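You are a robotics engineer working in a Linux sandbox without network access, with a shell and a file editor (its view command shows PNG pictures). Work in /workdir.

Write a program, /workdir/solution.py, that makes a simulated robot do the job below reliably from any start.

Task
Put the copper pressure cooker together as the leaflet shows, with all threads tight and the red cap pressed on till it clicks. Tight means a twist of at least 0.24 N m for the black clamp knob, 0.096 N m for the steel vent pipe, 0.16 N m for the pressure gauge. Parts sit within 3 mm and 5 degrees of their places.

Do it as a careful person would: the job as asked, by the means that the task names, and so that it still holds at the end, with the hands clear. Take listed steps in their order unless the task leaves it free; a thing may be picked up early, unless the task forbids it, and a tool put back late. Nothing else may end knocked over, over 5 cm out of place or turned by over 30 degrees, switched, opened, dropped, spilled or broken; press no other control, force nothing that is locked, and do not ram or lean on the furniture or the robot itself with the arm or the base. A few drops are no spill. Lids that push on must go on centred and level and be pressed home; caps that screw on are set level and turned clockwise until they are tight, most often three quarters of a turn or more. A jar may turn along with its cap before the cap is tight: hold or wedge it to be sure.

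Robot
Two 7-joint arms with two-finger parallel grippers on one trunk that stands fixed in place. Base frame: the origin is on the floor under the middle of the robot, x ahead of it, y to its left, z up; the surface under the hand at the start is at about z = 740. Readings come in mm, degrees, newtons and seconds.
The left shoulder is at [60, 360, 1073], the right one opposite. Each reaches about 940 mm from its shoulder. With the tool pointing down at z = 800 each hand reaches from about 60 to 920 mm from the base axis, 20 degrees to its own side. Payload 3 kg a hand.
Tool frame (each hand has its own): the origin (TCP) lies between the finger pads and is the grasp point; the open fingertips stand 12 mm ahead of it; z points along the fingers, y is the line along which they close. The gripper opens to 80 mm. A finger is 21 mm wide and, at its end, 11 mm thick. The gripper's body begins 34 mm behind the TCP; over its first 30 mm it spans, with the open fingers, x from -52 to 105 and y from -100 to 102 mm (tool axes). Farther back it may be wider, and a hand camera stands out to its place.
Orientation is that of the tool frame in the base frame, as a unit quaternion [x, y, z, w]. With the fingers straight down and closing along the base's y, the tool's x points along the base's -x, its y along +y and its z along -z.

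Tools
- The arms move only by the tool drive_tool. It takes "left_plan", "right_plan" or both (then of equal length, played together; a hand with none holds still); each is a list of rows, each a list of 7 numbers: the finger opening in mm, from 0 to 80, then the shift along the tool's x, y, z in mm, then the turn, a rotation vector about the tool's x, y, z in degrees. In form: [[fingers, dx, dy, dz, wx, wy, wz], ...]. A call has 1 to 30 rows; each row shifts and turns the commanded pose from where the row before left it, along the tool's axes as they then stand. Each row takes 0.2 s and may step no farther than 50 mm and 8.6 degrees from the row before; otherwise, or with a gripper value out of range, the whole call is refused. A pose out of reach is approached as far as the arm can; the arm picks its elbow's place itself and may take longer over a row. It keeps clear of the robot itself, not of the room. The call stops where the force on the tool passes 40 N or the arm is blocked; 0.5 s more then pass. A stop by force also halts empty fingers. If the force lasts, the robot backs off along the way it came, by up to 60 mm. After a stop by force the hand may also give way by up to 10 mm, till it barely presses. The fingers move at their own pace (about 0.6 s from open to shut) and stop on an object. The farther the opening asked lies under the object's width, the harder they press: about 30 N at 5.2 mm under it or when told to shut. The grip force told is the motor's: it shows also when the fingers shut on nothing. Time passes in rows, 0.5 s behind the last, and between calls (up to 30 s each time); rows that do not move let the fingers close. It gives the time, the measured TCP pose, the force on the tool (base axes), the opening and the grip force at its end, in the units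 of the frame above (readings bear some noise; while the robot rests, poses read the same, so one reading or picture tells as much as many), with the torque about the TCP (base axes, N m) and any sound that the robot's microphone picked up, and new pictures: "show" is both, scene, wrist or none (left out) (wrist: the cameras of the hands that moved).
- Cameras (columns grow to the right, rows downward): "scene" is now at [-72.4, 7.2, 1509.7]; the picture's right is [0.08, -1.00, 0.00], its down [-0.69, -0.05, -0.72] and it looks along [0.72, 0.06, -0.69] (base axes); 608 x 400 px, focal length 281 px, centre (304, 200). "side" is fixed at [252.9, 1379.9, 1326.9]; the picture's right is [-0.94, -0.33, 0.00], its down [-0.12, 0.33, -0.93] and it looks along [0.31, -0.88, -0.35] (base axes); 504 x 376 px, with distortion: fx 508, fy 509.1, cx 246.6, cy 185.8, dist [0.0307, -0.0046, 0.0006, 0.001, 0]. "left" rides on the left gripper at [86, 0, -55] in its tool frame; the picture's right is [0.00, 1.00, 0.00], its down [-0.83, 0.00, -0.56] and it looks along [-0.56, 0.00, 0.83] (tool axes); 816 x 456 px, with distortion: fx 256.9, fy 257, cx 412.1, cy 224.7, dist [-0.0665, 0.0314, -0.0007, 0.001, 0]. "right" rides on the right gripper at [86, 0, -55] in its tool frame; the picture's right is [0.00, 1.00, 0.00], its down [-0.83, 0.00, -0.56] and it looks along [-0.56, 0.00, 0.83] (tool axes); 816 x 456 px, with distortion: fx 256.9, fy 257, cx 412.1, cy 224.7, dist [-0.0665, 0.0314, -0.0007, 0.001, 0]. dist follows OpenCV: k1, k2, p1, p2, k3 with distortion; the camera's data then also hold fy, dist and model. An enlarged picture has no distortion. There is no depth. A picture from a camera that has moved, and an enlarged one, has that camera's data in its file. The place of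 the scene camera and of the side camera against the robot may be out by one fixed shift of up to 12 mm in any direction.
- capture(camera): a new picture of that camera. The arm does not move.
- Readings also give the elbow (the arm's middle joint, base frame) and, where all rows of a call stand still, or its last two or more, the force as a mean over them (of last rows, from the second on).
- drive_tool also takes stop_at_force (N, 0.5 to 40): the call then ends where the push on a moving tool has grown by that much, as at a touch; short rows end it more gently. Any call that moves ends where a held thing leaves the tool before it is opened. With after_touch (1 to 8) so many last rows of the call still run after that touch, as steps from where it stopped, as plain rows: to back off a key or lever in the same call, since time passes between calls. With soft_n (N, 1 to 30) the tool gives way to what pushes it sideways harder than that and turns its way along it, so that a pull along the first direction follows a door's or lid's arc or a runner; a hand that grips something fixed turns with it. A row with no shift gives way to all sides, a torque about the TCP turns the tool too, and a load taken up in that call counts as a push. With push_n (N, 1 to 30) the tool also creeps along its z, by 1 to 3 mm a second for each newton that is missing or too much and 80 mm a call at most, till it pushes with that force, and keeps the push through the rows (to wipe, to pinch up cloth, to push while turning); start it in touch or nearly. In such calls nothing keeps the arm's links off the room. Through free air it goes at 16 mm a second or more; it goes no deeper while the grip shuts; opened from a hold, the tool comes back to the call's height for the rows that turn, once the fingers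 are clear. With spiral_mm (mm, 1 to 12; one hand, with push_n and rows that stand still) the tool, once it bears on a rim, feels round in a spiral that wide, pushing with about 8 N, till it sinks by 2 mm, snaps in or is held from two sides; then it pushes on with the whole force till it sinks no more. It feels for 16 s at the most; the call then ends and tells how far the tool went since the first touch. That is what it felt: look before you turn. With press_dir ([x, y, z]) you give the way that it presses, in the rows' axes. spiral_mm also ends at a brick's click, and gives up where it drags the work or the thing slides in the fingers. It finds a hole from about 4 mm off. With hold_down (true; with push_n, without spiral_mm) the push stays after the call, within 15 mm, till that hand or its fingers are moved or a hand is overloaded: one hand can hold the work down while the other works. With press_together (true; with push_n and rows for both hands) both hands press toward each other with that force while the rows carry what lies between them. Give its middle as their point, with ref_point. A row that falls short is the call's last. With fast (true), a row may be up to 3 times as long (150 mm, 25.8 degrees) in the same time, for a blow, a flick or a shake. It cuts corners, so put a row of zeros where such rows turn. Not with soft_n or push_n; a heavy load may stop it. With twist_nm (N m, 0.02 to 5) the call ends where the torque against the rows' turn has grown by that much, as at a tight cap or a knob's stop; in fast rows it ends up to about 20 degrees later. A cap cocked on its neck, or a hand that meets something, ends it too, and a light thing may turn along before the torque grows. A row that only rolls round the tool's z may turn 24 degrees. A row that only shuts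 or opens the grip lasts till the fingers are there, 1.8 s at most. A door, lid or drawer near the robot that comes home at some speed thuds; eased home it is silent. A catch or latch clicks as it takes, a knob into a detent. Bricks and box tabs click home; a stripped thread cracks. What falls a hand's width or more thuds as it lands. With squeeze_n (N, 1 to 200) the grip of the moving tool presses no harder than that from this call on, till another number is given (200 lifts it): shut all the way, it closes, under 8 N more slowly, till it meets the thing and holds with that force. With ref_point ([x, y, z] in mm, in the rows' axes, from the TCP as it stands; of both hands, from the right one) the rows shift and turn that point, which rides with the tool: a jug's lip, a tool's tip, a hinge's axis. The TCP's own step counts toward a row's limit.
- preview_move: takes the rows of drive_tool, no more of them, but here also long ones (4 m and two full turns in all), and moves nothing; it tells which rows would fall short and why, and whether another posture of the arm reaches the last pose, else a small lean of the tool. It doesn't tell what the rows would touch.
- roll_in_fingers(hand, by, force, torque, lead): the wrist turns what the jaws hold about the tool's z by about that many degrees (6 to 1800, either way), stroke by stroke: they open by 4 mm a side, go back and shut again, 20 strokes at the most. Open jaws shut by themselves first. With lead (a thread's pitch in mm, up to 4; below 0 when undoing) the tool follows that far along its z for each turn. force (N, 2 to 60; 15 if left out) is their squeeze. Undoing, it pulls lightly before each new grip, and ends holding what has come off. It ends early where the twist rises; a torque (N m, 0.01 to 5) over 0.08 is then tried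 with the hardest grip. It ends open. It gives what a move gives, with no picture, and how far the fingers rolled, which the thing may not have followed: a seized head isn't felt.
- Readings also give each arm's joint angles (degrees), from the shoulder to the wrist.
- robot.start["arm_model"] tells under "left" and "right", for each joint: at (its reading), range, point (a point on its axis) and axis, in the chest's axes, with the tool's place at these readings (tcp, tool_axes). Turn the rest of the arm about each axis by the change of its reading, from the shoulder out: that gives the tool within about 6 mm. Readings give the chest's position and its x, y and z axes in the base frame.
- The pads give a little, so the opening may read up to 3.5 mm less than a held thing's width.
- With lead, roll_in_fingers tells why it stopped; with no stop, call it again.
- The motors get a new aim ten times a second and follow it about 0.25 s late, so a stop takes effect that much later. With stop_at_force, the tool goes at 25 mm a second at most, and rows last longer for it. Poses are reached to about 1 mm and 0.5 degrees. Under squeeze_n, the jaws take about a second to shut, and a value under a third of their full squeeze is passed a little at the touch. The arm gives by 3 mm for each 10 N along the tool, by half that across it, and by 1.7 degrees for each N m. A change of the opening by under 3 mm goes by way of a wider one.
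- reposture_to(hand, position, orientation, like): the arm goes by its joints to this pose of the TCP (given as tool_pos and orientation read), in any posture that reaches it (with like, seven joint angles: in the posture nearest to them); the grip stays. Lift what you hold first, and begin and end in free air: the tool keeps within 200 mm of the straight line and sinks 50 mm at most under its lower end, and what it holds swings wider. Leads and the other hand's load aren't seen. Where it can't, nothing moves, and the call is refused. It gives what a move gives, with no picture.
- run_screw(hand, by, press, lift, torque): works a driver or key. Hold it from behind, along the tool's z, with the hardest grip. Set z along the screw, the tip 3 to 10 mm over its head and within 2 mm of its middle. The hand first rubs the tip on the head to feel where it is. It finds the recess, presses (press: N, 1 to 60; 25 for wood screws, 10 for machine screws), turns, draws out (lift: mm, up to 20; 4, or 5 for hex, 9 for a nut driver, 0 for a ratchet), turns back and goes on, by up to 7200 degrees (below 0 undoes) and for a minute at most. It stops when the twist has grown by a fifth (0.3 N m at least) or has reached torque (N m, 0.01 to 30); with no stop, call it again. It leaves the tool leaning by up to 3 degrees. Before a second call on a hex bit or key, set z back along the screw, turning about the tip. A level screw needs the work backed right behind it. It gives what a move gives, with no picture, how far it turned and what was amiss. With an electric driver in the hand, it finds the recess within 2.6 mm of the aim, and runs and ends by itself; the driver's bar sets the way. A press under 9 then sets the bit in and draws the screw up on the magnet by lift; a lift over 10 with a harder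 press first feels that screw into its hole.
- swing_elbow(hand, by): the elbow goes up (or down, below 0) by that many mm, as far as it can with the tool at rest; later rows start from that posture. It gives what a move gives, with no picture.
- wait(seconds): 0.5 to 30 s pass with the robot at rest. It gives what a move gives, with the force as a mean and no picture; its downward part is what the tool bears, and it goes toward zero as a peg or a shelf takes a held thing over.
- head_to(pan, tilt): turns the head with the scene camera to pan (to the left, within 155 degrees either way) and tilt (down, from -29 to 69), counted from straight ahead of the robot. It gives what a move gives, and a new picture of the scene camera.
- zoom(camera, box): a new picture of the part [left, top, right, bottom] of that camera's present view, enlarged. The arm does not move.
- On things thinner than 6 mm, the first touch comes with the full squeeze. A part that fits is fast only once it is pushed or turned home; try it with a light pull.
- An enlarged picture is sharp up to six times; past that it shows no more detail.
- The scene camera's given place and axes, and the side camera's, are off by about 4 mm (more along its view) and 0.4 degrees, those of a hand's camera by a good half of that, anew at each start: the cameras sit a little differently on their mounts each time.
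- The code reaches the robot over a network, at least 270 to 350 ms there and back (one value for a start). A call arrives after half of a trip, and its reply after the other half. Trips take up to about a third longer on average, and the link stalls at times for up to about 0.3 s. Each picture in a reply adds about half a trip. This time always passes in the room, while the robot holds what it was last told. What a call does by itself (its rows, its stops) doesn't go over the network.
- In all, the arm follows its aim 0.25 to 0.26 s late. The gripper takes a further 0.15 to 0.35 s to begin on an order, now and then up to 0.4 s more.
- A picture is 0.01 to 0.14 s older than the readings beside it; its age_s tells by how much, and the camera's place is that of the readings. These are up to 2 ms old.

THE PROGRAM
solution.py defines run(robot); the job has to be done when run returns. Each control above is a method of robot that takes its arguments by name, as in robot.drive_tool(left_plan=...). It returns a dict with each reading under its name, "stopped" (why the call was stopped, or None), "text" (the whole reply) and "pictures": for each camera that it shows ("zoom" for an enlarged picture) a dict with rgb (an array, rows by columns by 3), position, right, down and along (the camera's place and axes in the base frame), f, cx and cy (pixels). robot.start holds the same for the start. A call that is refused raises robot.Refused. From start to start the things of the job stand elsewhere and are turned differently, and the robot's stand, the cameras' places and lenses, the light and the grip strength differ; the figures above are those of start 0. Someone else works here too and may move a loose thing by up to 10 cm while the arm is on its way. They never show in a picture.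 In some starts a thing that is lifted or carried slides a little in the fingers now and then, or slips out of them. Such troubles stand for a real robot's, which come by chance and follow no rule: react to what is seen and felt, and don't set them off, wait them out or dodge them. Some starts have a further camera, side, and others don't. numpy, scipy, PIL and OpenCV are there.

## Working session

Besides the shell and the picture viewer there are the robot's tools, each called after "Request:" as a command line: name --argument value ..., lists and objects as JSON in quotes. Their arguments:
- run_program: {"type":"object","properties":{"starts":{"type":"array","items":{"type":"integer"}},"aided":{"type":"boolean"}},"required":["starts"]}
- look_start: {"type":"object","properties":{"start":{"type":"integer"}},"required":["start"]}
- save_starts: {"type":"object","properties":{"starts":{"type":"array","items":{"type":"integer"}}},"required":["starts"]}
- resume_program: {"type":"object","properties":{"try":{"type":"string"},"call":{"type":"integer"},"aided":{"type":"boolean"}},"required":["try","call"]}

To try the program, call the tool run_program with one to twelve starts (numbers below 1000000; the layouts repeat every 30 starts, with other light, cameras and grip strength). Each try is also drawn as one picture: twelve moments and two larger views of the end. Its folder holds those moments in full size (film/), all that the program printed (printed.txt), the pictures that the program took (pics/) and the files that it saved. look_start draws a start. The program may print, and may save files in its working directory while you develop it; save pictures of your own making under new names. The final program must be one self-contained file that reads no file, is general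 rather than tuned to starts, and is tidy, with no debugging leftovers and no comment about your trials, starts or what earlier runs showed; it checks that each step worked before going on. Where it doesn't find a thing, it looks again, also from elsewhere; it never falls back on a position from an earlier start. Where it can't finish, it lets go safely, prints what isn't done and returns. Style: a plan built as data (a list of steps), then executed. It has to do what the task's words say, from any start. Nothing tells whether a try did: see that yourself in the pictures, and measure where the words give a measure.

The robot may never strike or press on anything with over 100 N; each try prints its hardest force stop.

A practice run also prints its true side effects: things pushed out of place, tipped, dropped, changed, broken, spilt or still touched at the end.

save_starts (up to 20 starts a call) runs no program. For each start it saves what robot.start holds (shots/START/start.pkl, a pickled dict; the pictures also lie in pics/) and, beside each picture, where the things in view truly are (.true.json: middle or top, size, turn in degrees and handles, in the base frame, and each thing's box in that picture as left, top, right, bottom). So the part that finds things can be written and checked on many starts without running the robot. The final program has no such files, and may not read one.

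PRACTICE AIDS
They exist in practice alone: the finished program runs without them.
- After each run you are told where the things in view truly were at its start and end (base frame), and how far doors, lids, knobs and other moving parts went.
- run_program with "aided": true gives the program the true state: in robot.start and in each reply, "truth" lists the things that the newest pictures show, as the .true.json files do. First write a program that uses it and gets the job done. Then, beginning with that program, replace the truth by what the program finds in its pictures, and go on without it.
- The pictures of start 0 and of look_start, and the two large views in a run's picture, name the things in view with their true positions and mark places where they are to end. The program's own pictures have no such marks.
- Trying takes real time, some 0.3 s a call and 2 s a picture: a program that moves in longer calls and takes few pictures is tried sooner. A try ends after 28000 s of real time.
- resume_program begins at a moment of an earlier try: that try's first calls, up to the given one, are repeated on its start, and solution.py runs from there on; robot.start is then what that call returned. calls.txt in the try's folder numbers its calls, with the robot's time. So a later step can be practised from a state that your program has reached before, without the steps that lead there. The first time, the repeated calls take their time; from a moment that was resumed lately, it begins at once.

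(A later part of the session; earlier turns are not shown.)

```bash
cd /workdir && cat src/d_arm.py src/e_camera.py
```

```text
# ---------------------------------------------------------------------------------------------
# Arms
# ---------------------------------------------------------------------------------------------

OPEN, SHUT = 80.0, 0.0
ROWS_PER_CALL = 30
GIVE = 0.3
FULL_SQUEEZE = 200


class Kinematics:
    """The joint model of one arm, for many poses at a time."""

    def __init__(self, model, chest):
        self.rest = np.array(model["at"], float)
        self.axes = unit(model["axis"]) @ chest[:3, :3].T
        self.points = carry(chest, model["point"])
        self.screws = np.array([np.block([[np.cross(np.eye(3), axis), np.cross(point, axis)[:, None]], [np.zeros(4)]])
                                for axis, point in zip(self.axes, self.points)])
        self.tool = chest @ frame(np.array(model["tool_axes"]).T, model["tcp"])
        self.limits = np.array(model["range"], float)
        self.shoulder = self.points[0]
        self.sense = np.sign(self.axes[0][2])

    def forward(self, joints):
        """Tool poses, and the axes and places of the joints."""
        change = np.radians(joints - self.rest)[..., None, None]
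        poses = np.eye(4) + np.sin(change) * self.screws + (1 - np.cos(change)) * (self.screws @ self.screws)
        for joint in range(1, 7):
            poses[:, joint] = poses[:, joint - 1] @ poses[:, joint]
        axes, points = (np.einsum("njab,jb->nja", poses[..., :3, :3], vectors) for vectors in (self.axes, self.points))
        return poses[:, -1] @ self.tool, axes, points + place_of(poses)

    def solve(self, poses):
        """Elbow-up joint angles for these poses, and by how many degrees each stays within range."""
        poses = np.reshape(poses, (-1, 4, 4))
        out = heading(place_of(poses) - 200 * axis_of(poses) - self.shoulder)
        joints = np.tile([0.0, 35, 0, 95, 0, 50, 0], (len(poses), 1))
        joints[:, 0] = self.sense * out
        middle = self.limits[6].mean()
        joints[:, 6] = middle + wrap(self.sense * (out - self.twist(poses)) - middle)
        for _ in range(25):
            now, axes, points = self.forward(joints)
            miss = np.concatenate([(place_of(poses) - place_of(now)) / 200,
                                   np.radians(turn_of(poses @ inverse(now))),
                                   -0.02 * np.radians(joints[:, 2:3])], axis=1)
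            jacobian = np.zeros((len(poses), 7, 7))
            jacobian[:, :3] = np.cross(axes, place_of(now)[:, None] - points).transpose(0, 2, 1) / 200
            jacobian[:, 3:6] = axes.transpose(0, 2, 1)
            jacobian[:, 6, 2] = 0.02
            normal = jacobian.transpose(0, 2, 1) @ jacobian + 2e-3 * np.eye(7)
            step = np.degrees(np.linalg.solve(normal, jacobian.transpose(0, 2, 1) @ miss[..., None])[..., 0])
            joints += step * np.minimum(1, 20 / np.abs(step).max(axis=1, keepdims=True).clip(1e-9))
            joints[:, 3] = np.maximum(joints[:, 3], 30)
            if np.abs(step).max() < 0.05:
                break
        joints[:, 6] = middle + wrap(joints[:, 6] - middle)
        slack = np.minimum(joints - self.limits[:, 0], self.limits[:, 1] - joints)
        slack[:, 3] = np.minimum(slack[:, 3], joints[:, 3] - 33)
        slack[:, 2], slack[:, 4], slack[:, 6] = 55 - np.abs(joints[:, 2]), 90 - np.abs(joints[:, 4]), slack[:, 6] - 15
        reached = np.abs(miss[:, :6]).max(axis=1) < 0.005
        return joints, np.where(reached, slack.min(axis=1), -90.0)

    @staticmethod
    def twist(poses):
        """The yaw of a hand once its lean is taken out."""
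        quaternion = Rotation.from_matrix((poses @ FINGERS_DOWN)[..., :3, :3]).as_quat()
        return wrap(2 * np.degrees(np.arctan2(quaternion[..., 2], quaternion[..., 3])))


class Link:
    """The robot's controls, with its newest readings and the sounds heard so far."""

    def __init__(self, robot):
        self.robot, self.readings, self.sounds = robot, dict(robot.start), []

    def call(self, control, **arguments):
        try:
            reply = getattr(self.robot, control)(**arguments)
        except self.robot.Refused as refusal:
            raise Trouble(f"{control} was refused: {refusal}") from None
        self.readings.update({key: value for key, value in reply.items() if key != "pictures"})
        self.sounds += [word for line in reply["text"].splitlines() if line.startswith("heard") for word in re.findall("[a-z]+", line)[1:]]
        return reply


class Arm:
    """One arm with its gripper."""

    def __init__(self, link, name):
        self.link, self.name = link, name
        start = link.readings
        chest = frame(np.array(start["chest axes"]).T, start["chest position"])
        self.kinematics = Kinematics(start["arm_model"][name], chest)
        self.side = np.sign(self.kinematics.shoulder[1])
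        self.opening = OPEN
        self.aim = self.pose

    def reading(self, what):
        return np.array(self.link.readings[f"{self.name}_{what}"], float)

    @property
    def pose(self):
        return frame(Rotation.from_quat(self.reading("orientation")).as_matrix(), self.reading("tool_pos"))

    @property
    def width(self):
        return float(self.reading("grip_width"))

    @property
    def force(self):
        return self.reading("ft_force")

    @property
    def down(self):
        """Straight down, in the tool's axes."""
        return [float(v) for v in -self.aim[2, :3]]

    def torque_about(self, point):
        """The torque against a clockwise turn about the upright through a point."""
        return (self.reading("wrist_torque") + np.cross(place_of(self.pose) - point, self.force) / 1000)[2]

    def slack(self, poses):
        return self.kinematics.solve(poses)[1]

    def within_reach(self, poses):
        """The poses, with those that are too far out drawn in toward the shoulder."""
        poses = np.array(poses)
        inward = unit((self.kinematics.shoulder - place_of(poses)) * [1, 1, 0])
        short = flat_distance(place_of(poses), self.kinematics.shoulder) > 600
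        for _ in range(30):
            if short.any():
                short[short] = self.slack(poses[short]) < 1
                poses[short, :3, 3] += 6 * inward[short]
        return list(poses)

    def command(self, control, **arguments):
        """A control that moves the arm by itself."""
        reply = self.link.call(control, hand=self.name, **arguments)
        self.aim = self.pose
        return reply

    def follow(self, way, **options):
        """Drives along a way of poses and finger openings, one row each, and gives the last reply."""
        for first in range(0, len(way), ROWS_PER_CALL):
            rows = []
            for item in way[first:first + ROWS_PER_CALL]:
                pose, self.opening = (self.aim, item) if np.isscalar(item) else (item, self.opening)
                step = inverse(self.aim) @ pose
                rows.append([round(float(v), 4) for v in (self.opening, *place_of(step), *turn_of(step))])
                self.aim = pose
            reply = self.link.call("drive_tool", **{f"{self.name}_plan": rows}, **options)
            gap, spin = place_of(self.pose) - place_of(self.aim), turn_of(self.pose @ inverse(self.aim))
            if reply["stopped"] or "push_n" in options or np.linalg.norm(gap) > 5 or np.linalg.norm(spin) > 2:
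                self.aim = shift(-GIVE * (self.force @ axis_of(self.pose)) * axis_of(self.pose)) @ self.pose
            elif np.linalg.norm(self.force) < 2.5:
                self.aim = shift(gap / 3) @ turn(spin / 3, place_of(self.aim)) @ self.aim
            if "out of reach" in reply["text"]:
                self.aim = self.pose
                raise Trouble(f"the {self.name} hand fell short of its aim")
            if reply["stopped"]:
                break
        return reply

    def line(self, target, step=35.0, start=None):
        """Poses along the straight way to the target."""
        start = self.aim if start is None else start
        way, spin = place_of(target) - place_of(start), turn_of(target @ inverse(start))
        return [shift(way * t) @ turn(spin * t, place_of(start)) @ start
                for t in steps_up_to(1, max(np.linalg.norm(way) / step, np.linalg.norm(spin) / 8))]

    def arc(self, start, target, step=40.0):
        """Poses along a straight way on which the hand turns round the side that its last joint allows."""
        kinematics = self.kinematics
        ends = np.array([start, target])
        joints, _ = kinematics.solve(ends)
        twists = kinematics.twist(ends)
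        expected = kinematics.sense * (np.diff(joints[:, 0]) - np.diff(joints[:, 6]))[0]
        spin = expected + wrap(twists[1] - twists[0] - expected)
        leans = [turn_of(swing(-Z, axis_of(end))) for end in ends]
        way = place_of(target) - place_of(start)
        angle = np.hypot(spin, np.linalg.norm(leans[1] - leans[0])) + 0.2 * np.linalg.norm(leans[1] - leans[0])
        return [shift(place_of(start) + way * t) @ turn(leans[0] * (1 - t) + leans[1] * t)
                @ turn(Z * (twists[0] + spin * t)) @ FINGERS_DOWN for t in steps_up_to(1, max(np.linalg.norm(way) / step, angle / 7.5))]

    def move(self, target, step=35.0, **options):
        return self.follow(self.line(target, step) + [target], **options)

    def hold_still(self, rows=2, **options):
        return self.follow([self.aim] * rows, **options)

    def settle(self, target, within=0.6):
        """Nudges the aim till the hand reads as being at the target, or bears on something."""
        for _ in range(5):
            way, spin = place_of(target) - place_of(self.pose), turn_of(target @ inverse(self.pose))
            way, spin = way * (np.abs(way) > within), spin * (np.abs(spin) > 0.5)
            if not way.any() and not spin.any() or max(np.hypot(*self.force[:2]), self.force[2]) > 3:
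                break
            aim = shift(way) @ turn(spin, place_of(self.aim)) @ self.aim
            if self.follow(self.line(aim, 4) + [aim], stop_at_force=8)["stopped"]:
                break

    def set_fingers(self, opening, **options):
        return self.follow([min(opening, OPEN), self.aim], **options)

    def wind(self, angle, about, **options):
        """Turns the hand clockwise about the upright through a point."""
        if tilt_of(self.aim) > 178 and flat_distance(place_of(self.pose), about) < 1.5:
            way = [self.aim @ turn(Z * done) for done in steps_up_to(angle, abs(angle) / 23.9)]
        else:
            way = [turn(-Z * done, about) @ self.aim for done in steps_up_to(angle, abs(angle) / 8)]
        if self.follow(way + way[-1:], **options)["stopped"]:
            raise Trouble(f"the {self.name} hand was stopped in a turn")

    def lower(self, depth, step=1.0, force=4.0):
        """Goes straight down and tells whether it touched something on the way."""
        return bool(self.move(raised(self.aim, -depth), step, stop_at_force=force)["stopped"])


# ---------------------------------------------------------------------------------------------
# The hand and its camera
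# ---------------------------------------------------------------------------------------------

TOLD_MOUNT = frame(Rotation.from_euler("xyz", [-34.2, 0, 90], degrees=True).as_matrix(), [85.6, 0, -54.4])
PAD_EDGES = np.array([[(9.31, 9.09, -4.5), (9.31, 9.09, 8.5)], [(8.0, 7.77, -5.92), (-8.0, 7.77, -5.92)],
                      [(-8.78, 0.7, -5.15), (-8.84, 6.0, -5.27)], [(5.8, 1.0, 12.17), (5.89, 7.3, 12.28)],
                      [(9.36, 13.89, -4.5), (9.29, 13.78, 8.5)]])
PAD_MIDDLE = 3.7
PALM = block((-21, 21), (-102, 102), (-100, -33))
HAND = Shape(block((-34, 34), (-102, 102), (-62, -33)), block((-34, 34), (-108, 108), (-100, -62)),
             block((-56, 46), (-79, 79), (-100, -39)), cylinder(50, -240, -100))
HAND_POINTS = np.concatenate([
    HAND.skin(9), carry(turn(X * 90), Prism([(46, -100), (90, -84), (108, -69), (89, -46), (72, -60), (46, -75)], -17, 17).surface(8))])
NARROWEST_ZOOM = 136


def finger_blocks(width, half=9.3, steps=((0, 13.6, -5, 12.5), (7.5, 19, -13, -5), (11, 25, -33, -13))):
    return [block((-half, half), side * (width / 2 + np.array(step[:2])), step[2:]) for side in (1, -1) for step in steps]


@functools.lru_cache(32)
def finger_points(width):
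    """Points round the room that the fingers take up."""
    return Shape(*finger_blocks(width, 11, ((0, 12, -1.5, 12.3), (0, 22.3, -33, -1.5)))).skin(4.5)


def pad_outline(pose):
    """Points and directions of the sharp edges of the open fingers."""
    ends = np.concatenate([(PAD_EDGES + Y * OPEN / 2) * [1, side, 1] for side in (1, -1)])
    along = np.linspace(0, 1, 12)[:, None, None]
    points = ends[:, 0] * (1 - along) + ends[:, 1] * along
    directions = np.broadcast_to(unit(ends[:, 1] - ends[:, 0]), points.shape)
    return carry(pose, points.reshape(-1, 3)), directions.reshape(-1, 3) @ pose[:3, :3].T


class Camera:
    """The camera on one hand."""

    def __init__(self, arm):
        self.arm, self.mount, self.biases = arm, TOLD_MOUNT, []
        self.lens = arm.link.readings["pictures"][arm.name]
        self.picture_size = np.array(self.lens["rgb"].shape[1::-1])

    def picture(self, box=None):
        if box is None:
            return self.arm.link.call("capture", camera=self.arm.name)["pictures"][self.arm.name]
        return self.arm.link.call("zoom", camera=self.arm.name, box=box)["pictures"]["zoom"]

    def view_from(self, tool):
        """What the camera would frame with the hand at that pose."""
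        return View(self.lens, tool @ self.mount, tool=tool)

    def box_round(self, points, tool):
        pixels = self.view_from(tool).project(points).clip(0, self.picture_size)
        shape = self.picture_size / self.picture_size[0]
        size = shape * np.clip((np.ptp(pixels, axis=0) / shape).max() + 6, NARROWEST_ZOOM, self.picture_size[0])
        corner = ((pixels.min(axis=0) + pixels.max(axis=0) - size) / 2).clip(0, self.picture_size - size)
        return [int(v) for v in (*corner, *(corner + size))]

    def look(self, points=None):
        """A new view, enlarged round the points if there are any."""
        arm = self.arm
        picture = self.picture(None if points is None else self.box_round(points, arm.pose))
        axes = Rotation.from_matrix(np.array([picture["right"], picture["down"], picture["along"]]).T)
        told = frame(axes.as_matrix(), picture["position"]) @ inverse(TOLD_MOUNT)
        bias = np.r_[place_of(arm.pose) - place_of(told), turn_of(arm.pose @ inverse(told))]
        if not self.biases or np.abs(bias - self.biases[-1]).max() > 0.02:
            self.biases.append(bias)
        bias = np.median(self.biases, axis=0)
        tool = shift(bias[:3]) @ turn(bias[3:], place_of(told)) @ told
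        hand = Shape(*finger_blocks(arm.width), PALM)
        return View(picture, tool @ self.mount, tool, [(hand, tool)])

    def calibrate(self):
        """Finds how the camera sits on its mount from the edges of the open fingers; tells whether it could."""
        here = np.eye(4)
        points, directions = pad_outline(here)
        margin = lattice(*[(-7, 7)] * 3)
        both = View(self.picture(self.box_round((points[:, None] + margin).reshape(-1, 3), here)), self.mount)
        offsets = lattice(spread(8, 0.8), spread(8, 0.8), spread(15, 1.5)) @ self.mount[:3, :3].T
        seeming = shift(offsets[both.match(points, directions, offsets, 1.0).argmax()])
        points = carry(seeming, points)
        views = [View(self.picture(self.box_round(points[side * points[:, 1] > 0], here)), self.mount) for side in (1, -1)]

        def outline(view, pose):
            edge, way = pad_outline(pose)
            return edge[view.frames(edge)], way[view.frames(edge)]

        seeming, support = align(outline, views, seeming, place_of(self.mount), (5, 5, 5, 0.1, 0.1, 0.3), reaches_from(1.5))
        if support > 0.5:
            self.mount = inverse(seeming) @ self.mount
        return support > 0.5
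```

```bash
cd /workdir && cat src/f_parts.py src/g_cell.py src/h_plan_view.py
```

```text
# ---------------------------------------------------------------------------------------------
# The parts. Each has its origin in the middle of its foot; the pot's handles and the lid's ears lie along x.
# ---------------------------------------------------------------------------------------------

STUDS = [(-110.0, 0.0), (110.0, 0.0)]
PIPE_POST, CAP_POST, GAUGE_POST = (-43.45, -30.45), (43.45, -30.45), (0.0, 53.0)
TURN_STEP = 15
GRIP_GAP = 4.5
SMALL_LEANS = (0, 8, -8, 16, -16, 25, -25, 35, -35)
ALL_LEANS = (*SMALL_LEANS, *range(45, 170, 10), *range(-45, -170, -10), 180)


def hexagon(radius, at):
    return toward(np.arange(30.0, 390, 60))[:, :2] * radius + at


def post(radius, bottom, top, at):
    return Lathe([(0, bottom), (radius, bottom), (radius, top - 1), (radius - 1, top), (0, top)], at=at)


def lobes():
    angles = np.arange(0.0, 360, 10)
    return toward(angles)[:, :2] * (16.6 - 1.28 * np.cos(np.radians(6 * angles)))[:, None]


POT = Shape(
    Lathe([(0, 0), (76, 0), (77.7, 1), (77.7, 86), (90.5, 86), (90.5, 93.75), (87.4, 93.75), (87.4, 89.7),
           (76.25, 89.7), (76.25, 6.1), (74, 4), (0, 4)], creases=(5, 6, 7, 8, 9)),
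    *[block((0.71 * x, 1.14 * x), (-23.3, 23.3), (73.4, 83.9), creases=False) for x, _ in STUDS],
    *[post(3.97, 83, 120, at) for at in STUDS])
TRIVET = Shape(block((-66.9, 66.9), (-1.5, 1.5), (0, 15.6)), block((-1.5, 1.5), (-66.9, 66.9), (0, 15.5)))
INSERT = Shape(Lathe([(0, 0), (70.9, 0), (71.7, 36), (70.1, 36), (69.3, 4.8), (3.95, 3), (3.95, 49), (9.85, 49),
                      (9.85, 61.3), (0, 61.3)], creases=(3, 4, 8)))
RING = Shape(Lathe([(76.4, 0), (85.5, 0), (85.5, 9.8), (76.4, 9.8)], creases=(2, 3)))
LID = Shape(
    Lathe([(0, 0), (74, 0), (74, 6.9), (89.1, 6.9), (89.1, 10.7), (76.9, 10.7), (71.4, 17), (50, 18), (0, 18)], (4, 5)),
    Lathe([(0, 17), (13.8, 17), (13.8, 20.8), (6.75, 20.8), (6.75, 34.2), (12.7, 34.2), (15.7, 36.6), (15.7, 45.3),
           (13.3, 48.8), (0, 48.8)]),
    *[Lathe([(4.9, 7), (14.65, 7), (14.65, 10.6), (4.9, 10.6)], (2, 3), at) for at in STUDS],
    Prism(hexagon(7.8, PIPE_POST), 16, 19.35), post(2.55, 17, 27.9, PIPE_POST),
    Prism(hexagon(8.9, GAUGE_POST), 16, 19.45), post(4.7, 17, 28.7, GAUGE_POST),
    cylinder(10.9, 16, 19.5, CAP_POST, creases=(2,)), post(5.95, 17, 27.3, CAP_POST),
    unseen=[block((0.78 * x, 0.93 * x), (-12, 12), (6.6, 11.1)) for x, _ in STUDS])
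KNOB = Shape(Prism(lobes(), 9.5, 17, creases=False),
             Lathe([(4.2, 0), (9.6, 0), (9.6, 10.5), (9.8, 11.5), (9.8, 18.55), (4.2, 18.55)], creases=(0, 1, 4, 5)))
PIPE = Shape(Lathe([(0, 8), (2.8, 8), (2.8, 0), (9.9, 0), (9.9, 11.2), (3.55, 11.2), (3.55, 30), (2.45, 31.85), (0, 31.85)],
                   creases=(2, 3, 4, 5)))
CAP = Shape(Lathe([(0, 7), (6.2, 7), (6.2, 0), (10.3, 0), (10.3, 13.25), (6.1, 15.2), (0, 16)], creases=(2, 3, 4)))
GAUGE = Shape(Lathe([(0, 9), (5, 9), (5, 0), (9.3, 0), (9.3, 9.9), (5.7, 12.45), (5.7, 33.55), (18.95, 33.55), (18.95, 45.05),
                     (16.85, 45.9), (0, 45.9)], creases=(2, 3, 4, 5, 7, 8, 9)))
WEIGHT = Shape(Lathe([(0, 13.8), (4, 13.8), (5.3, 0), (13.2, 0), (13.2, 14.5), (13.2, 20.4), (5.7, 22.7), (5.7, 25.15),
                      (0, 25.6)], creases=(2, 3, 4, 5, 6, 7)))
BOARD = Shape(block((-155, 155), (-26, 26), (0, 7.6)), *[cylinder(2.25, 7, 13.3, (x, 0)) for x in range(-125, 150, 50)])
LEAFLET = Shape(block((0, 6), (-208, 208), (0, 4)), unseen=[block((6, 120), (-208, 208), (0, 300))])
SMALL_THING = Shape(cylinder(24, 0, 46))

RED, BRASS, BLUE, BLACK, STEEL = (4.35, 1.8, 0.35), (4.4, 0.6, 1.7), (4.7, -0.9, -0.6), (4.1, 0.1, 0.2), (4.8, 0.1, 0.2)
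TONE_SCATTER = (0.5, 0.5, 0.6)


@dataclass(eq=False)
class Grip:
    """A pose of the hand in a part's frame, the width between the pads, and how little it is liked."""
    pose: np.ndarray
    width: float
    cost: float

    @property
    def opening(self):
        return self.width + 2 * GRIP_GAP if self.width else SHUT


def grips(places, width, yaws=(0,), leans=SMALL_LEANS, shallows=(0,), cost=0.0):
    """Grips with the pads at one of the places, the first of which is the best, or held back by one of the shallows."""
    return [Grip(hand_pose(place, yaw, lean) @ shift(0, 0, -PAD_MIDDLE - shallow), width, cost + rank + min(abs(lean), 90) / 8 + shallow / 4)
            for rank, place in enumerate(places) for yaw in yaws for lean in leans for shallow in shallows]


def fingertips_over(place):
    """Poses of the shut hand with the lowest edge of its fingertips at a place."""
    return [Grip(hand_pose(place, 0, lean) @ shift(-10.5 * np.sign(lean), 0, -12), SHUT, abs(lean) / 2) for lean in SMALL_LEANS]


@dataclass(eq=False)
class Part:
    """A thing on the table.

    It looks the same after each turn by its period. A large one is searched for by its edges at one
    level; a small one may also lie on its side, at one of the given tilts. Its marks have its tone.
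    Once mounted, it has a seat on another part, its base, and may have been turned down a thread.
    """
    name: str
    shape: Shape
    period: float
    grips: list = ()
    level: float = None
    lying: tuple = ()
    tone: tuple = None
    marks: np.ndarray = None
    pose: np.ndarray = None
    base: "Part" = None
    seat: "Seat" = None
    turned: float = 0.0

    def __post_init__(self):
        self.points = self.shape.surface(np.clip(self.shape.size / 40, 2.5, 12))
        self.marks = self.points if self.marks is None else self.marks
        self.round = self.period < 90
        self.turns = np.array([turn(Z * angle) for angle in np.arange(0, 360, TURN_STEP if self.round else self.period)])
        self.radius = flat_distance(self.points, 0).max()

    @property
    def middle(self):
        return carry(self.pose, self.shape.middle)

    @property
    def root(self):
        return self.base.root if self.base else self

    def resting(self, place, tilt=0.0, yaw=0.0):
        """The pose with its middle over a place and its lowest point at that height."""
        pose = turn(Z * yaw) @ turn(Y * tilt)
        foot = carry(pose, self.shape.middle * Z) * [1, 1, 0] + Z * carry(pose, self.points)[:, 2].min()
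        return shift(place - foot) @ pose

    def motion(self, start, goal):
        """The least motion that takes it from one pose to another, or to one that is just as good."""
        here, there = carry(start, self.shape.middle * Z), carry(goal, self.shape.middle * Z)
        motion = shift(there - here) @ swing(axis_of(start), axis_of(goal), here)
        spin = 0.0 if self.round else wrap(heading((inverse(goal) @ motion @ start)[:3, 0]), self.period)
        return turn(-spin * axis_of(goal), there) @ motion


@dataclass
class Thread:
    """Pitch, the turn down to the seat, the least torque, and the torque that 1 N of squeeze passes on."""
    pitch: float
    turn: float
    torque: float
    friction: float


@dataclass
class Seat:
    """The place of a part's foot in the frame of its base.

    Coming down, the foot may first meet the base at the entry height. Merely set on, it rests at the
    rest height. Where the hand can't follow it down, it is let go from no more than the drop.
    """
    base: str
    place: tuple
    entry: float
    rest: float = None
    drop: float = 0.0
    thread: Thread = None

    def pose(self, base, height=None):
        return base.pose @ shift(*self.place[:2], self.place[2] if height is None else height)


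def kit():
    """The things on the table, by name."""

    def round_grips(heights, width):
        return grips(np.outer(heights, Z), width, leans=ALL_LEANS, shallows=(0, 4.5))

    collar = toward(np.arange(0.0, 360, 20)) * 8.5 + [*CAP_POST, 19.5]
    parts = [
        Part("pot", POT, 180, level=89),
        Part("ring", RING, TURN_STEP, grips([(0, 81, 12.5)], 9, yaws=(0, 180)), level=9.8, tone=BLUE),
        Part("lid", LID, 360, grips([(0, 0, 41)], 31.4, range(0, 360, TURN_STEP)), level=12, tone=RED, marks=collar),
        Part("insert", INSERT, TURN_STEP, grips([(0, 0, 55)], 19.7), level=36, tone=STEEL),
        Part("trivet", TRIVET, 90, grips([(0, 0, 19.5)], 25, yaws=(45,), leans=(0,))
             + grips([(16, 0, 19.5), (-16, 0, 19.5)], 3.5, cost=2), level=15.6),
        Part("board", BOARD, 180, level=7.6),
        Part("leaflet", LEAFLET, 360, level=2),
        *[Part(name, KNOB, 60, round_grips((16, 13, 9), 35.8), lying=(90, 49), tone=BLACK) for name in ("first knob", "second knob")],
        Part("vent pipe", PIPE, TURN_STEP, round_grips((11, 6), 19.8), lying=(90, 108), tone=STEEL),
        Part("cap", CAP, TURN_STEP, round_grips((11.5, 7), 20.6), lying=(90,), tone=RED),
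        Part("gauge", GAUGE, TURN_STEP, round_grips((39.5, 36.5), 37.9) + round_grips((6,), 18.6), lying=(74, 90), tone=STEEL),
        Part("weight", WEIGHT, TURN_STEP, round_grips((14, 10), 26.4), lying=(90,), tone=BRASS)]
    return {part.name: part for part in parts}


# ---------------------------------------------------------------------------------------------
# The work place: what stands where, and ways for the hands that keep clear of it
# ---------------------------------------------------------------------------------------------

TABLE = 740.0
LEAST_SLACK, LEAST_ROOM, TRAVEL_ROOM = 3.0, 1.2, 20.0


class Cell:
    """The two hands and the things on the table. One hand works at a time, and may hold a part."""

    def __init__(self, robot):
        self.link = Link(robot)
        self.arms = [Arm(self.link, name) for name in ("left", "right")]
        self.cameras = {arm: Camera(arm) for arm in self.arms}
        self.parts = kit()
        self.table_top = self.arm = self.load = self.hold = None

    def standing_parts(self, but=()):
        return [part for part in self.parts.values() if part.pose is not None and part not in (*but, self.load)]

    def scenery(self, but=()):
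        """Shapes and poses of all that may hide something."""
        return [(part.shape, part.pose) for part in self.standing_parts(but)]

    def landmark(self, part):
        """What shows best where a part is: the lid, for the pot that it covers."""
        lid = self.parts["lid"]
        return lid if lid.base is part else part

    def relocate(self, part, pose):
        """Notes a part's new pose. All that is assembled with it has slid along."""
        slide = standing(place_of(pose) * [1, 1, 0]) @ standing(-place_of(part.pose) * [1, 1, 0])
        if part.period > 90:
            slide = turn(Z * turn_of(pose @ inverse(part.pose))[2], place_of(pose)) @ slide
        for other in self.standing_parts([part]):
            if other.root is part.root:
                other.pose = slide @ other.pose
        part.pose = pose

    @contextlib.contextmanager
    def supposing(self, part, pose):
        """Lets a part count as being at another pose for a while."""
        actual, part.pose = part.pose, pose
        yield
        part.pose = actual

    def room(self, poses, points, but=(), within=8.0):
        """For each pose, how near the points that it carries come to the table or to a part."""
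        poses = np.reshape(poses, (-1, 4, 4))
        if len(poses) > 60:
            return np.concatenate([self.room(poses[i:i + 60], points, but, within) for i in range(0, len(poses), 60)])
        cloud = carry(poses, points)
        least = np.minimum(cloud[..., 2].min(axis=1) - TABLE, within)
        reach = flat_distance(cloud, place_of(poses)[:, None]).max() + within
        for part in self.standing_parts(but):
            if flat_distance(place_of(poses), part.middle).min() > reach + part.shape.size / 2:
                continue
            corners = carry(part.pose, lattice(*part.shape.box.T))
            near = cloud[..., 2] < corners[:, 2].max() + within
            near[near] = ((cloud[near] > corners.min(axis=0) - within) & (cloud[near] < corners.max(axis=0) + within)).all(-1)
            if near.any():
                np.minimum.at(least, np.nonzero(near)[0], part.shape.distance(carry(inverse(part.pose), cloud[near]), within))
        return least

    def bulk(self, arm):
        """Points of a hand and of what it holds, in the tool's frame."""
        points = [HAND_POINTS, finger_points(max(arm.width, arm.opening))]
        if self.load and arm is self.arm:
            points.append(carry(self.hold, self.load.points))
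        return np.concatenate(points)

    def travel(self, arm, target):
        """Goes to the target, no lower on the way than is needed to clear all things."""
        target = arm.within_reach([target])[0]
        straight, bulk = np.array([arm.aim, *arm.arc(arm.aim, target)]), self.bulk(arm)
        for level in straight[:, 2, 3].min() + np.arange(0, 300, 12):
            way = straight.copy()
            way[:, 2, 3] = np.maximum(way[:, 2, 3], level)
            if self.room(way, bulk, within=TRAVEL_ROOM).min() >= TRAVEL_ROOM:
                break
        rows = []
        for pose in [*arm.within_reach(way), target]:
            rows += arm.line(pose, 45 if rows and pose is not target else 25, rows[-1] if rows else None)
        if arm.follow(rows + [target])["stopped"]:
            raise Trouble(f"the {arm.name} hand was stopped on its way")

    def park(self, arm):
        home = hand_pose((430, arm.side * 520, TABLE + 280))
        if np.linalg.norm(place_of(inverse(home) @ arm.aim)) > 10:
            self.travel(arm, home)

    def use(self, arm):
        """Parks the other hand, and opens this one with its elbow up."""
        for other in self.arms:
            if other is not arm:
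                self.park(other)
        self.arm, arm.opening = arm, OPEN
        if abs(arm.reading("joint angles")[2]) > 22:
            arm.command("swing_elbow", by=150)

    def pose_costs(self, arm, poses, opening):
        """How awkward each of these hand poses is to come down to; infinite where it can't be done."""
        costs = np.where((tilt_of(poses) > 100) & (np.abs(poses[:, 2, 1]) < 0.4), 0.0, np.inf)
        points = np.concatenate([HAND_POINTS, finger_points(opening)])
        costs[(poses[:, 2] @ np.c_[points, np.ones(len(points))].T).min(axis=1) < TABLE + LEAST_ROOM] = np.inf
        fine = np.isfinite(costs)
        if fine.any():
            joints, slack = arm.kinematics.solve(np.concatenate([poses[fine], raised(poses[fine], 70)]))
            slack = slack.reshape(2, -1).min(axis=0)
            costs[fine] = (np.where(slack >= LEAST_SLACK, (14 - slack).clip(0) / 4, np.inf)
                           + np.abs(joints[:len(slack), 6] - arm.kinematics.limits[6].mean()) / 200)
        for height in (0, 15, 35, 60):
            fine = np.isfinite(costs)
            if fine.any():
                room = self.room(raised(poses[fine], height), points)
                costs[fine] += np.where(room >= LEAST_ROOM, (4 - room).clip(0) / 3, np.inf)
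        return costs

    def viewpoints(self, part, count=2):
        """An arm, and poses of its hand from which the camera sees a part from different sides."""
        yaws, leans, heights = lattice(np.arange(-180, 180, 30), (0, 15, 35), (95, 150)).T
        points = carry(part.pose, part.points[::max(len(part.points) // 40, 1)])
        poses = np.array([hand_pose(part.middle + Z * (height + part.shape.size / 10) - toward(yaw) * (20 + 1.5 * lean), yaw, lean)
                          for yaw, lean, height in zip(yaws, leans, heights)])
        awkwardness = leans / 15 + heights / 50
        awkwardness[self.room(poses, np.r_[HAND_POINTS, finger_points(OPEN)], within=TRAVEL_ROOM) < TRAVEL_ROOM] = np.inf
        for i in np.flatnonzero(np.isfinite(awkwardness)):
            awkwardness[i] += 10 * np.mean(~self.cameras[self.arms[0]].view_from(poses[i]).sees(points, self.scenery([part])))
        best = (np.inf, None, [])
        for arm in self.arms:
            slack = arm.slack(np.concatenate([poses, raised(poses, 50)])).reshape(2, -1).min(axis=0)
            costs = awkwardness + np.where(slack >= LEAST_SLACK, (14 - slack).clip(0) / 4, np.inf)
            costs += np.abs(wrap(yaws - arm.kinematics.twist(arm.aim))) / 300
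            total, chosen = 3.0 * (arm is not self.arm), []
            for _ in range(count):
                i = costs.argmin()
                total, chosen = total + costs[i], chosen + [poses[i]]
                costs = costs + (75 - np.abs(wrap(yaws - yaws[i]))).clip(0) / 10
            best = min(best, (total, arm, chosen), key=lambda option: option[0])
        if best[1] is None:
            raise Trouble(f"no hand can get a look at the {part.name}")
        return best[1:]


# ---------------------------------------------------------------------------------------------
# The table from above
# ---------------------------------------------------------------------------------------------

CELL = 2.5


class PlanView:
    """A map of the table top, put together from several views."""

    def __init__(self, views):
        xs, ys = np.arange(440, 1100, CELL), np.arange(-740, 800, CELL)
        self.views, self.cells = views, lattice(xs, ys, [TABLE]).reshape(len(xs), len(ys), 3)

    def layers(self, heights, others=()):
        """For each view, its tones at these heights over the cells, and how much each counts."""
        points = self.cells + np.multiply.outer(heights, Z)
        for view in self.views:
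            distance = np.linalg.norm(points - view.eye, axis=-1)
            seen = distance < 560
            seen[seen] = view.sees(points[seen] + 0.3 * Z, others)
            weight = ndimage.binary_erosion(seen, np.ones((3, 3))) * (300 / distance) ** 4
            yield view.sample(view.tones(0.8), points), weight.astype(np.float32)

    @staticmethod
    def blend(layers):
        total, weights = 0.0, 0.0
        for values, weight in layers:
            total, weights = total + values * weight[..., None], weights + weight[..., None]
        return total / (weights + 0.02)

    def peaks(self, scores, least, apart):
        """The cells with the highest scores, the best first and no two of them near each other."""
        scores = scores.copy()
        while scores.max() > least:
            cell = np.unravel_index(scores.argmax(), scores.shape)
            yield cell
            scores[flat_distance(self.cells, self.cells[cell]) < apart] = least

    def guesses(self, part, allowed, height):
        """Upright poses, so high over the table, at which the edges of a large part suit the map, the best first."""
        grain = self.blend((grain_of(cv2.GaussianBlur(tones, (0, 0), 0.7), 1.3), weight)
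                           for tones, weight in self.layers(part.level + height))
        points, directions, _ = part.shape.outline(np.array([1.0, 1.0, 3000.0]), CELL,
                                                   lambda edge: np.abs(edge[:, 2] - part.level) < 7)
        half = int(flat_distance(points, 0).max() / CELL) + 2
        yaws = [0] if part.period == TURN_STEP else spread(min(part.period, 180) / 2, 200 / half)
        best, best_yaw = np.zeros(allowed.shape), np.zeros(allowed.shape)
        for yaw in yaws:
            template = np.zeros((2 * half + 1, 2 * half + 1, 2), np.float32)
            row, column = np.round(carry(turn(Z * yaw), points)[:, :2] / CELL + half).astype(int).T
            np.add.at(template, (row, column), toward(2 * (heading(directions) + yaw))[:, :2] * [1, -1] / len(points))
            scores = sum(cv2.filter2D(grain[..., i], -1, template[..., i], borderType=cv2.BORDER_CONSTANT) for i in (0, 1))
            best, best_yaw = np.maximum(best, scores), np.where(scores > best, yaw, best_yaw)
        return [standing(self.cells[cell] + Z * height, best_yaw[cell])
                for cell in itertools.islice(self.peaks(best * allowed, 0.2, 40), 4)]

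    def ground(self, pot, board, scenery):
        """The outline of the table top, and the places on it where something small stands out."""
        beyond = np.full(self.cells.shape[:2], np.inf)
        if board.pose is not None:
            beyond = (np.abs(carry(inverse(board.pose), self.cells)) - BOARD.box[1])[..., :2].max(axis=-1)
        on_board = beyond < 0
        heights = 0.5 + board.level * on_board
        near_pot = np.abs(self.cells[..., 0] - pot.pose[0, 3]) < 170
        layers = []
        for tones, weight in self.layers(heights, scenery):
            detail = tones - cv2.GaussianBlur(tones, (0, 0), 1.0)
            for surface, sure in ((on_board, on_board), (~on_board, ~on_board & near_pot)):
                sample = tones[sure & (weight > 0)]
                if len(sample) > 300:
                    tones[surface] -= np.median(sample, axis=0)
                else:
                    weight[surface] = 0
            weight[np.abs(beyond) < 4] = 0
            contrasts = [np.linalg.norm(tones / np.float32([0.8, 0.3, 0.3]), axis=-1),
                         np.linalg.norm(detail, axis=-1) / 0.12, np.ones_like(weight)]
            layers.append((np.stack(contrasts, axis=-1).clip(0, 1), weight))
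        foreign, crisp, seen = np.moveaxis(self.blend(layers), -1, 0)
        regions, _ = ndimage.label(ndimage.binary_erosion((foreign < 0.65 * seen) & (seen > 0.7), iterations=2))
        top = regions == np.bincount(regions[regions > 0]).argmax()
        corners = cv2.boxPoints(cv2.minAreaRect(self.cells[ndimage.binary_dilation(top, iterations=2)][:, :2].astype(np.float32)))
        table_top = Prism(corners, TABLE - 1, TABLE + 200)
        inside = polygon_distance(table_top.corners, self.cells[..., :2].reshape(-1, 2)).reshape(seen.shape) < -5
        foreign, crisp, seen = (cv2.GaussianBlur(layer * inside, (0, 0), 2.4) for layer in (foreign, crisp, seen))
        scores = np.sqrt(foreign * crisp) / seen.clip(0.8)
        return table_top, [self.cells[cell] + Z * board.level * on_board[cell]
                           for cell in itertools.islice(self.peaks(scores, 0.3, 22), 30)]
```

```bash
cd /workdir && cat src/i_scout.py src/j_planner.py
```

```text
# ---------------------------------------------------------------------------------------------
# Finding the parts and keeping track of them
# ---------------------------------------------------------------------------------------------

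SWEEPS = (((620, 330, 0, -12), (760, 330, 0, 0), (740, 110, 0, 0), (620, 110, 0, -12)),
          ((600, 420, 15, -12), (760, 390, 30, 0), (760, 170, -25, 0), (600, 170, -15, -12)))
SNUG, SLIDING, LOOSE = (1, 1, 0.3, 0.1, 0.1, 0.3), (3, 3, 0.6, 0.3, 0.3, 3), (3, 3, 2, 6, 6, 10)
LEAST_SUPPORT, LEAST_MERIT = 0.35, 0.55


def tone_error(part, pose, views, others=()):
    """How far the tone at a part's marks is from its own, in units of the usual scatter."""
    if part.tone is None:
        return 0.0
    marks, samples = carry(pose, part.marks), []
    for view in views:
        seen = view.sees(marks + 0.5 * unit(view.eye - marks), [(part.shape, pose), *others])
        if seen.any():
            samples.append(view.sample(view.tones(1), marks[seen]))
    if not samples:
        return np.inf
    return float(np.linalg.norm((np.median(np.concatenate(samples), axis=0) - part.tone) / TONE_SCATTER))


def spins_of(part, pose):
    """The poses that a small part may have taken unnoticed, by turning about its axis."""
    return [pose @ turn(Z * angle) for angle in np.arange(0, part.period if part.lying else 1, TURN_STEP)]


class Scout:
    """Looks for the parts with the hand cameras."""

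    def __init__(self, cell):
        self.cell, self.surveys = cell, 0

    def calibrate(self):
        """Calibrates each camera, at another place if its fingers don't stand out at the first."""
        for arm in self.cell.arms:
            self.cell.use(arm)
            for place, yaw in (((620, 400), 0), ((700, 250), 40), ((560, 520), -40)):
                self.cell.travel(arm, hand_pose((place[0], arm.side * place[1], TABLE + 260), yaw))
                if self.cell.cameras[arm].calibrate():
                    break
            else:
                raise Trouble(f"the {arm.name} camera does not make out its fingers")

    def look(self, points=None):
        cell = self.cell
        view = cell.cameras[cell.arm].look(points)
        if cell.load:
            view.blinds.append((cell.load.shape, view.tool @ cell.hold))
        return view

    def look_at(self, part):
        """A view of a part with a margin round it."""
        return self.look(carry(part.pose, part.points[::3] + 8 * unit(part.points[::3] - part.shape.middle)))

    def look_round(self, part, also_wide=False):
        """Views of a part from two sides."""
        arm, poses = self.cell.viewpoints(part)
        self.cell.use(arm)
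        views = []
        for pose in poses:
            self.cell.travel(arm, pose)
            views += [self.look_at(part), self.look()] if also_wide else [self.look_at(part)]
        return views

    def survey(self):
        """Looks over the whole table, from other places each time, till all parts are found."""
        cell = self.cell
        if not self.surveys:
            self.calibrate()
        for _ in range(3):
            views = []
            for arm in sorted(cell.arms, key=lambda arm: arm is not cell.arm):
                cell.use(arm)
                for x, y, yaw, lean in SWEEPS[self.surveys % len(SWEEPS)]:
                    cell.travel(arm, hand_pose((x, 40 + arm.side * y, TABLE + 260), arm.side * yaw, lean))
                    views.append(self.look())
            self.surveys += 1
            plan = PlanView(views)
            for part in cell.parts.values():
                if part.level and not part.base and (part.name == "pot" or cell.parts["pot"].pose is not None):
                    self.find_large(cell.landmark(part), plan)
            if cell.parts["pot"].pose is not None:
                self.find_small(plan)
            missing = [part.name for part in cell.parts.values() if part.pose is None and (part.grips or part.name == "pot")]
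            if not missing:
                return
        raise Trouble(f"not found: {', '.join(missing)}")

    def find_large(self, part, plan):
        """Confirms a large part at the pose where it was seen last, or else searches the map for it."""
        cell = self.cell
        assembly = [other for other in cell.parts.values() if other.root is part.root]
        others = cell.scenery(assembly)

        def confirm(guesses, leeway):
            views = sorted(plan.views, key=lambda view: np.linalg.norm(view.eye - place_of(guesses[0])))[:4]
            fits = [fit(part.shape, guess, views, leeway, 5, others) for guess in guesses]
            fits = [(support, pose) for pose, support in fits
                    if support > (LEAST_SUPPORT if part.name != "leaflet" else 0.2) and tone_error(part, pose, views, others) < 2.2]
            return max(fits, key=lambda item: item[0])[1] if fits else None

        pose = None if part.pose is None else confirm([part.pose], SLIDING)
        if pose is None:
            allowed = np.ones(plan.cells.shape[:2], bool)
            for other in cell.standing_parts(assembly):
                if other.level:
                    allowed &= flat_distance(plan.cells, place_of(other.pose)) > 60
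            if part.name == "leaflet":
                behind = plan.cells - place_of(cell.parts["pot"].pose)
                allowed &= (behind[..., 0] > 150) & (np.abs(behind[..., 1]) < 250)
            for guess in plan.guesses(part, allowed, part.pose[2, 3] - TABLE if part.base else 0.0):
                flipped = guess @ turn(Z * 180)
                pose = confirm({"lid": [guess, flipped], "pot": [guess if guess[0, 1] > 0 else flipped]}.get(part.name, [guess]), SLIDING)
                if pose is not None:
                    break
        if len(assembly) == 1:
            part.pose = pose
        elif pose is not None:
            cell.relocate(part, pose)

    def find_small(self, plan):
        """Takes a close look at whatever stands out on the table, till no small part is missing."""
        cell = self.cell
        loose = [part for part in cell.parts.values() if part.lying and not part.base]
        cell.table_top, places = plan.ground(cell.parts["pot"], cell.parts["board"], cell.scenery(loose))
        for part in loose:
            if part.pose is not None and part.middle[2] < TABLE + 50 and not any(flat_distance(p, part.middle) < 10 for p in places[:10]):
                part.pose = None
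        for place in places:
            known = [part for part in loose if part.pose is not None]
            if len(known) < len(loose) and all(flat_distance(place, part.middle) > part.shape.size / 3 + 8 for part in known):
                self.identify(place, [part for part in loose if part.pose is None])

    def identify(self, place, suspects):
        """Tells which of the small parts is at a place, if any, and how it rests there."""
        cell = self.cell
        try:
            views = self.look_round(Part("thing", SMALL_THING, 360, pose=shift(place)))
        except Trouble:
            return
        others, board = cell.scenery(), cell.parts["board"]
        by_board = board.pose is not None and BOARD.distance(carry(inverse(board.pose), [place]), 25)[0] < 20
        levels = np.array([0, board.level]) + TABLE - place[2] if by_board and place[2] < TABLE + 10 else [0]
        offsets = lattice(spread(14, 2), spread(14, 2), levels)

        def rated(part, guess, offsets=lattice(*[spread(2, 1)] * 3)):
            pose, support = locate(part.shape, spins_of(part, guess), views, offsets, LOOSE, others)
            doubts = (0.3 * max(tone_error(part, pose, views, others) - 1, 0) + 0.03 * (tilt_of(pose) > 10)
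                      + 0.04 * max(abs(cell.room(pose, part.points)[0]) - 0.8, 0))
            return support + part.shape.size / 400 - doubts, part, pose

        options = [(0.0, None, None)]
        for part in {part.shape: part for part in reversed(suspects)}.values():
            rests = [(0, 0), (180, 0), *itertools.product([25], range(0, 360, 45)), *itertools.product(part.lying, range(0, 360, 24))]
            guesses = [part.resting(place, *rest) for rest in rests]
            guesses += [pose for guess in guesses[:2] for pose in spins_of(part, guess)[1:]]
            options += [rated(part, guess) for guess in best_matches(part.shape, guesses, views, offsets, others)[:3]
                        if tone_error(part, guess, views, others) < 2.5]
        merit, part, pose = max(options, key=lambda option: option[0])
        if part:
            reverse = rated(part, pose @ turn(Y * 180, part.shape.middle), np.outer(spread(8, 1), axis_of(pose)))
            merit, part, pose = reverse if reverse[0] > merit else (merit, part, pose)
        if merit > LEAST_MERIT:
            part.pose = levelled(pose) if tilt_of(pose) < 3 else pose

    def track(self, part, views, leeway=None):
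        """The pose of a part that should be near its known one. The newest view that shows it must bear it out."""
        others = self.cell.scenery([part])
        guess = levelled(part.pose) if tilt_of(part.pose) < 2 and not part.base else part.pose
        leeway = leeway or (SLIDING if tilt_of(guess) < 2 else LOOSE)
        offsets = lattice(spread(8, 2), spread(8, 2), spread(leeway[2] * 2 // 2 * 2, 2))
        pose, support = locate(part.shape, spins_of(part, guess), views, offsets, leeway, others)
        newest = [view for view in views if len(view.outline(part.shape, pose, others)[0]) > 40][-1:] or views[-1:]
        if min(support, fit(part.shape, pose, newest, [0.05] * 6, 0.7, others)[1] * 1.4) < LEAST_SUPPORT:
            raise Trouble(f"the {part.name} is not where it was")
        return pose

    def look_past_load(self, part, hand):
        """A view of a part from beside it, in case the load hides it from the hand at that pose."""
        cell, arm = self.cell, self.cell.arm
        points = carry(part.pose, part.points[::5])

        def shown(tool):
            return np.mean(cell.cameras[arm].view_from(tool).sees(points, [(cell.load.shape, tool @ cell.hold)]))

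        if shown(hand) > 0.3:
            return []
        aside = np.array([shift(170 * toward(angle)) @ hand for angle in np.arange(0.0, 360, 30)])
        aside = aside[(arm.slack(aside) > LEAST_SLACK) & (cell.room(aside, cell.bulk(arm), within=TRAVEL_ROOM) >= TRAVEL_ROOM)]
        cell.travel(arm, max([hand, *aside], key=shown))
        return [self.look_at(part)]

    def check_hold(self):
        """Measures how the load sits in the fingers."""
        cell, part = self.cell, self.cell.load
        camera = cell.cameras[cell.arm]
        view = camera.look(carry(cell.arm.pose @ cell.hold, part.points[::3] + 6 * unit(part.points[::3] - part.shape.middle)))
        view = view.seen_from_tool()
        guesses = [turn(Y * angle, Z * PAD_MIDDLE) @ hold for angle in (0, -7, 7, -14, 14, -22, 22) for hold in spins_of(part, cell.hold)]
        hold, support = locate(part.shape, guesses, [view], lattice(spread(10, 2), [0], spread(10, 2)), (1.5, 0.7, 1.5, 1.5, 3, 3))
        if support < LEAST_SUPPORT:
            raise Trouble(f"the {part.name} is not in the fingers as it should be")
        cell.hold = hold


# ---------------------------------------------------------------------------------------------
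# Choosing the hand and the grip
# ---------------------------------------------------------------------------------------------

RELAY_COST = 8.0
SHORTEST_STROKE, LONGEST_STROKE = 45, 240


@dataclass
class Stance:
    """A pose of the hand at a part: how far the part still has to fall, and how far the hand can turn it from there."""
    cost: float
    hand: np.ndarray = None
    drop: float = 0.0
    stroke: float = 0.0


class Station:
    """A pose at which a part is taken, put down or turned. Short strokes add up to stroke_cost."""

    def __init__(self, cell, part, pose, drop=0.0, stroke_cost=0.0):
        self.cell, self.part, self.pose, self.stroke_cost = cell, part, pose, stroke_cost
        self.drops, self.stances = np.arange(0, drop + 1, 2.0), {}

    def stance(self, arm, grip):
        """The best way for that hand to be here with that grip."""
        if (arm, grip) not in self.stances:
            hands = np.array([raised(self.pose @ self.part.turns @ grip.pose, drop) for drop in self.drops])
            with self.cell.supposing(self.part, self.pose):
                costs = self.cell.pose_costs(arm, hands.reshape(-1, 4, 4), grip.opening).reshape(hands.shape[:2])
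            strokes, going = np.zeros(costs.shape), np.isfinite(costs)
            if self.stroke_cost:
                for steps in range(1, LONGEST_STROKE // TURN_STEP + 1):
                    going &= np.isfinite(np.roll(costs, steps, axis=1))
                    strokes += TURN_STEP * going
                costs = costs + np.where(strokes >= SHORTEST_STROKE, self.stroke_cost * SHORTEST_STROKE / strokes.clip(1), np.inf)
            costs = costs + self.drops[:, None] / 1.5
            best = np.unravel_index(costs.argmin(), costs.shape)
            self.stances[arm, grip] = Stance(costs[best], hands[best], self.drops[best[0]], strokes[best])
        return self.stances[arm, grip]


@dataclass
class Move:
    """One hand's visit to some stations, all with the same grip."""
    cost: float
    arm: Arm = None
    grip: Grip = None
    stations: tuple = ()

    @property
    def stances(self):
        return [station.stance(self.arm, self.grip) for station in self.stations]


class Planner:
    """Finds the moves that take a part to where it belongs."""

    def __init__(self, cell):
        self.cell = cell

    def cheapest(self, grips, stations, limit=np.inf):
        """The best move over these stations that costs less than the limit; its cost is infinite if there is none."""
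        best = Move(np.inf)
        for grip, arm in itertools.product(sorted(grips, key=lambda grip: grip.cost), self.cell.arms):
            cost = grip.cost + 0.2 * (arm is not self.cell.arm)
            for station in stations:
                if cost < limit:
                    cost += station.stance(arm, grip).cost
            if cost < limit:
                best, limit = Move(cost, arm, grip, stations), cost
        return best

    def free_place(self, part, arms, reach):
        """The place on the table with the most room for a part, within so much reach of these arms."""
        cell = self.cell
        places = lattice(np.arange(450, 950, 12), np.arange(-600, 600, 12), [TABLE])
        things = cKDTree(np.concatenate([carry(other.pose, other.points)[:, :2] for other in cell.standing_parts([part])]))
        room = np.minimum(things.query(places[:, :2])[0], -polygon_distance(cell.table_top.corners, places[:, :2]) - 15) - part.radius
        distance = np.max([flat_distance(places, arm.kinematics.shoulder) for arm in arms], axis=0)
        merit = room.clip(None, 70) - 2 * (distance - reach).clip(0) - flat_distance(places, part.middle) / 50
        return places[np.where(room > 12, merit, -np.inf).argmax()] if room.max() > 12 else None

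    def stopovers(self, part, tilt):
        """Stations on free places of the table, with the part upright or on its side."""
        cell = self.cell
        places = [self.free_place(part, arms, 620 if tilt else 760) for arms in (cell.arms[:1], cell.arms[1:], cell.arms)]
        yaws = range(0, 360, 90) if tilt else [heading(part.pose[:3, 0])]
        return [Station(cell, part, part.resting(place, tilt, yaw), drop=14 if part.lying else 0)
                for place in places if place is not None for yaw in yaws]

    def first_move(self, part, targets):
        """The first move of the cheapest route to one of the targets. A part may be put down and gripped anew on the way."""
        source = Station(self.cell, part, part.pose)
        best, limit = None, np.inf
        for tilts in [(), (0,), (90,), (90, 0)] if part.lying and tilt_of(part.pose) > 45 else [(), (0,)]:
            if limit <= RELAY_COST * len(tilts):
                break
            for route in itertools.product([source], *[self.stopovers(part, tilt) for tilt in tilts], targets):
                cost, moves = RELAY_COST * len(tilts), []
                for leg in zip(route, route[1:]):
                    if cost < limit:
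                        moves.append(self.cheapest(part.grips, leg, limit - cost))
                        cost += moves[-1].cost
                if cost < limit:
                    best, limit = moves[0], cost
        if best is None:
            part.pose = None
            raise Trouble(f"no hand can move the {part.name} from where it is")
        return best

    def visit(self, part, grips, pose, stroke_cost=0.0):
        """The best way to work on a part at a pose."""
        move = self.cheapest(grips, [Station(self.cell, part, pose, stroke_cost=stroke_cost)])
        if move.arm is None:
            raise Trouble(f"no hand can get at the {part.name}")
        return move

    def in_the_way(self, part):
        """The loose things that would be caught if this part were lifted."""
        lifted = np.array([raised(part.pose, height) for height in (4, 8, 14, 22, 32)])
        return [other for other in self.cell.standing_parts([part]) if other.grips and not other.base
                and part.shape.distance(carry(inverse(lifted) @ other.pose, other.points).reshape(-1, 3), 3).min() < 1.5
                and other.middle[2] > carry(part.pose, part.points)[:, 2].min() + 4 and other.radius < part.radius]
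```

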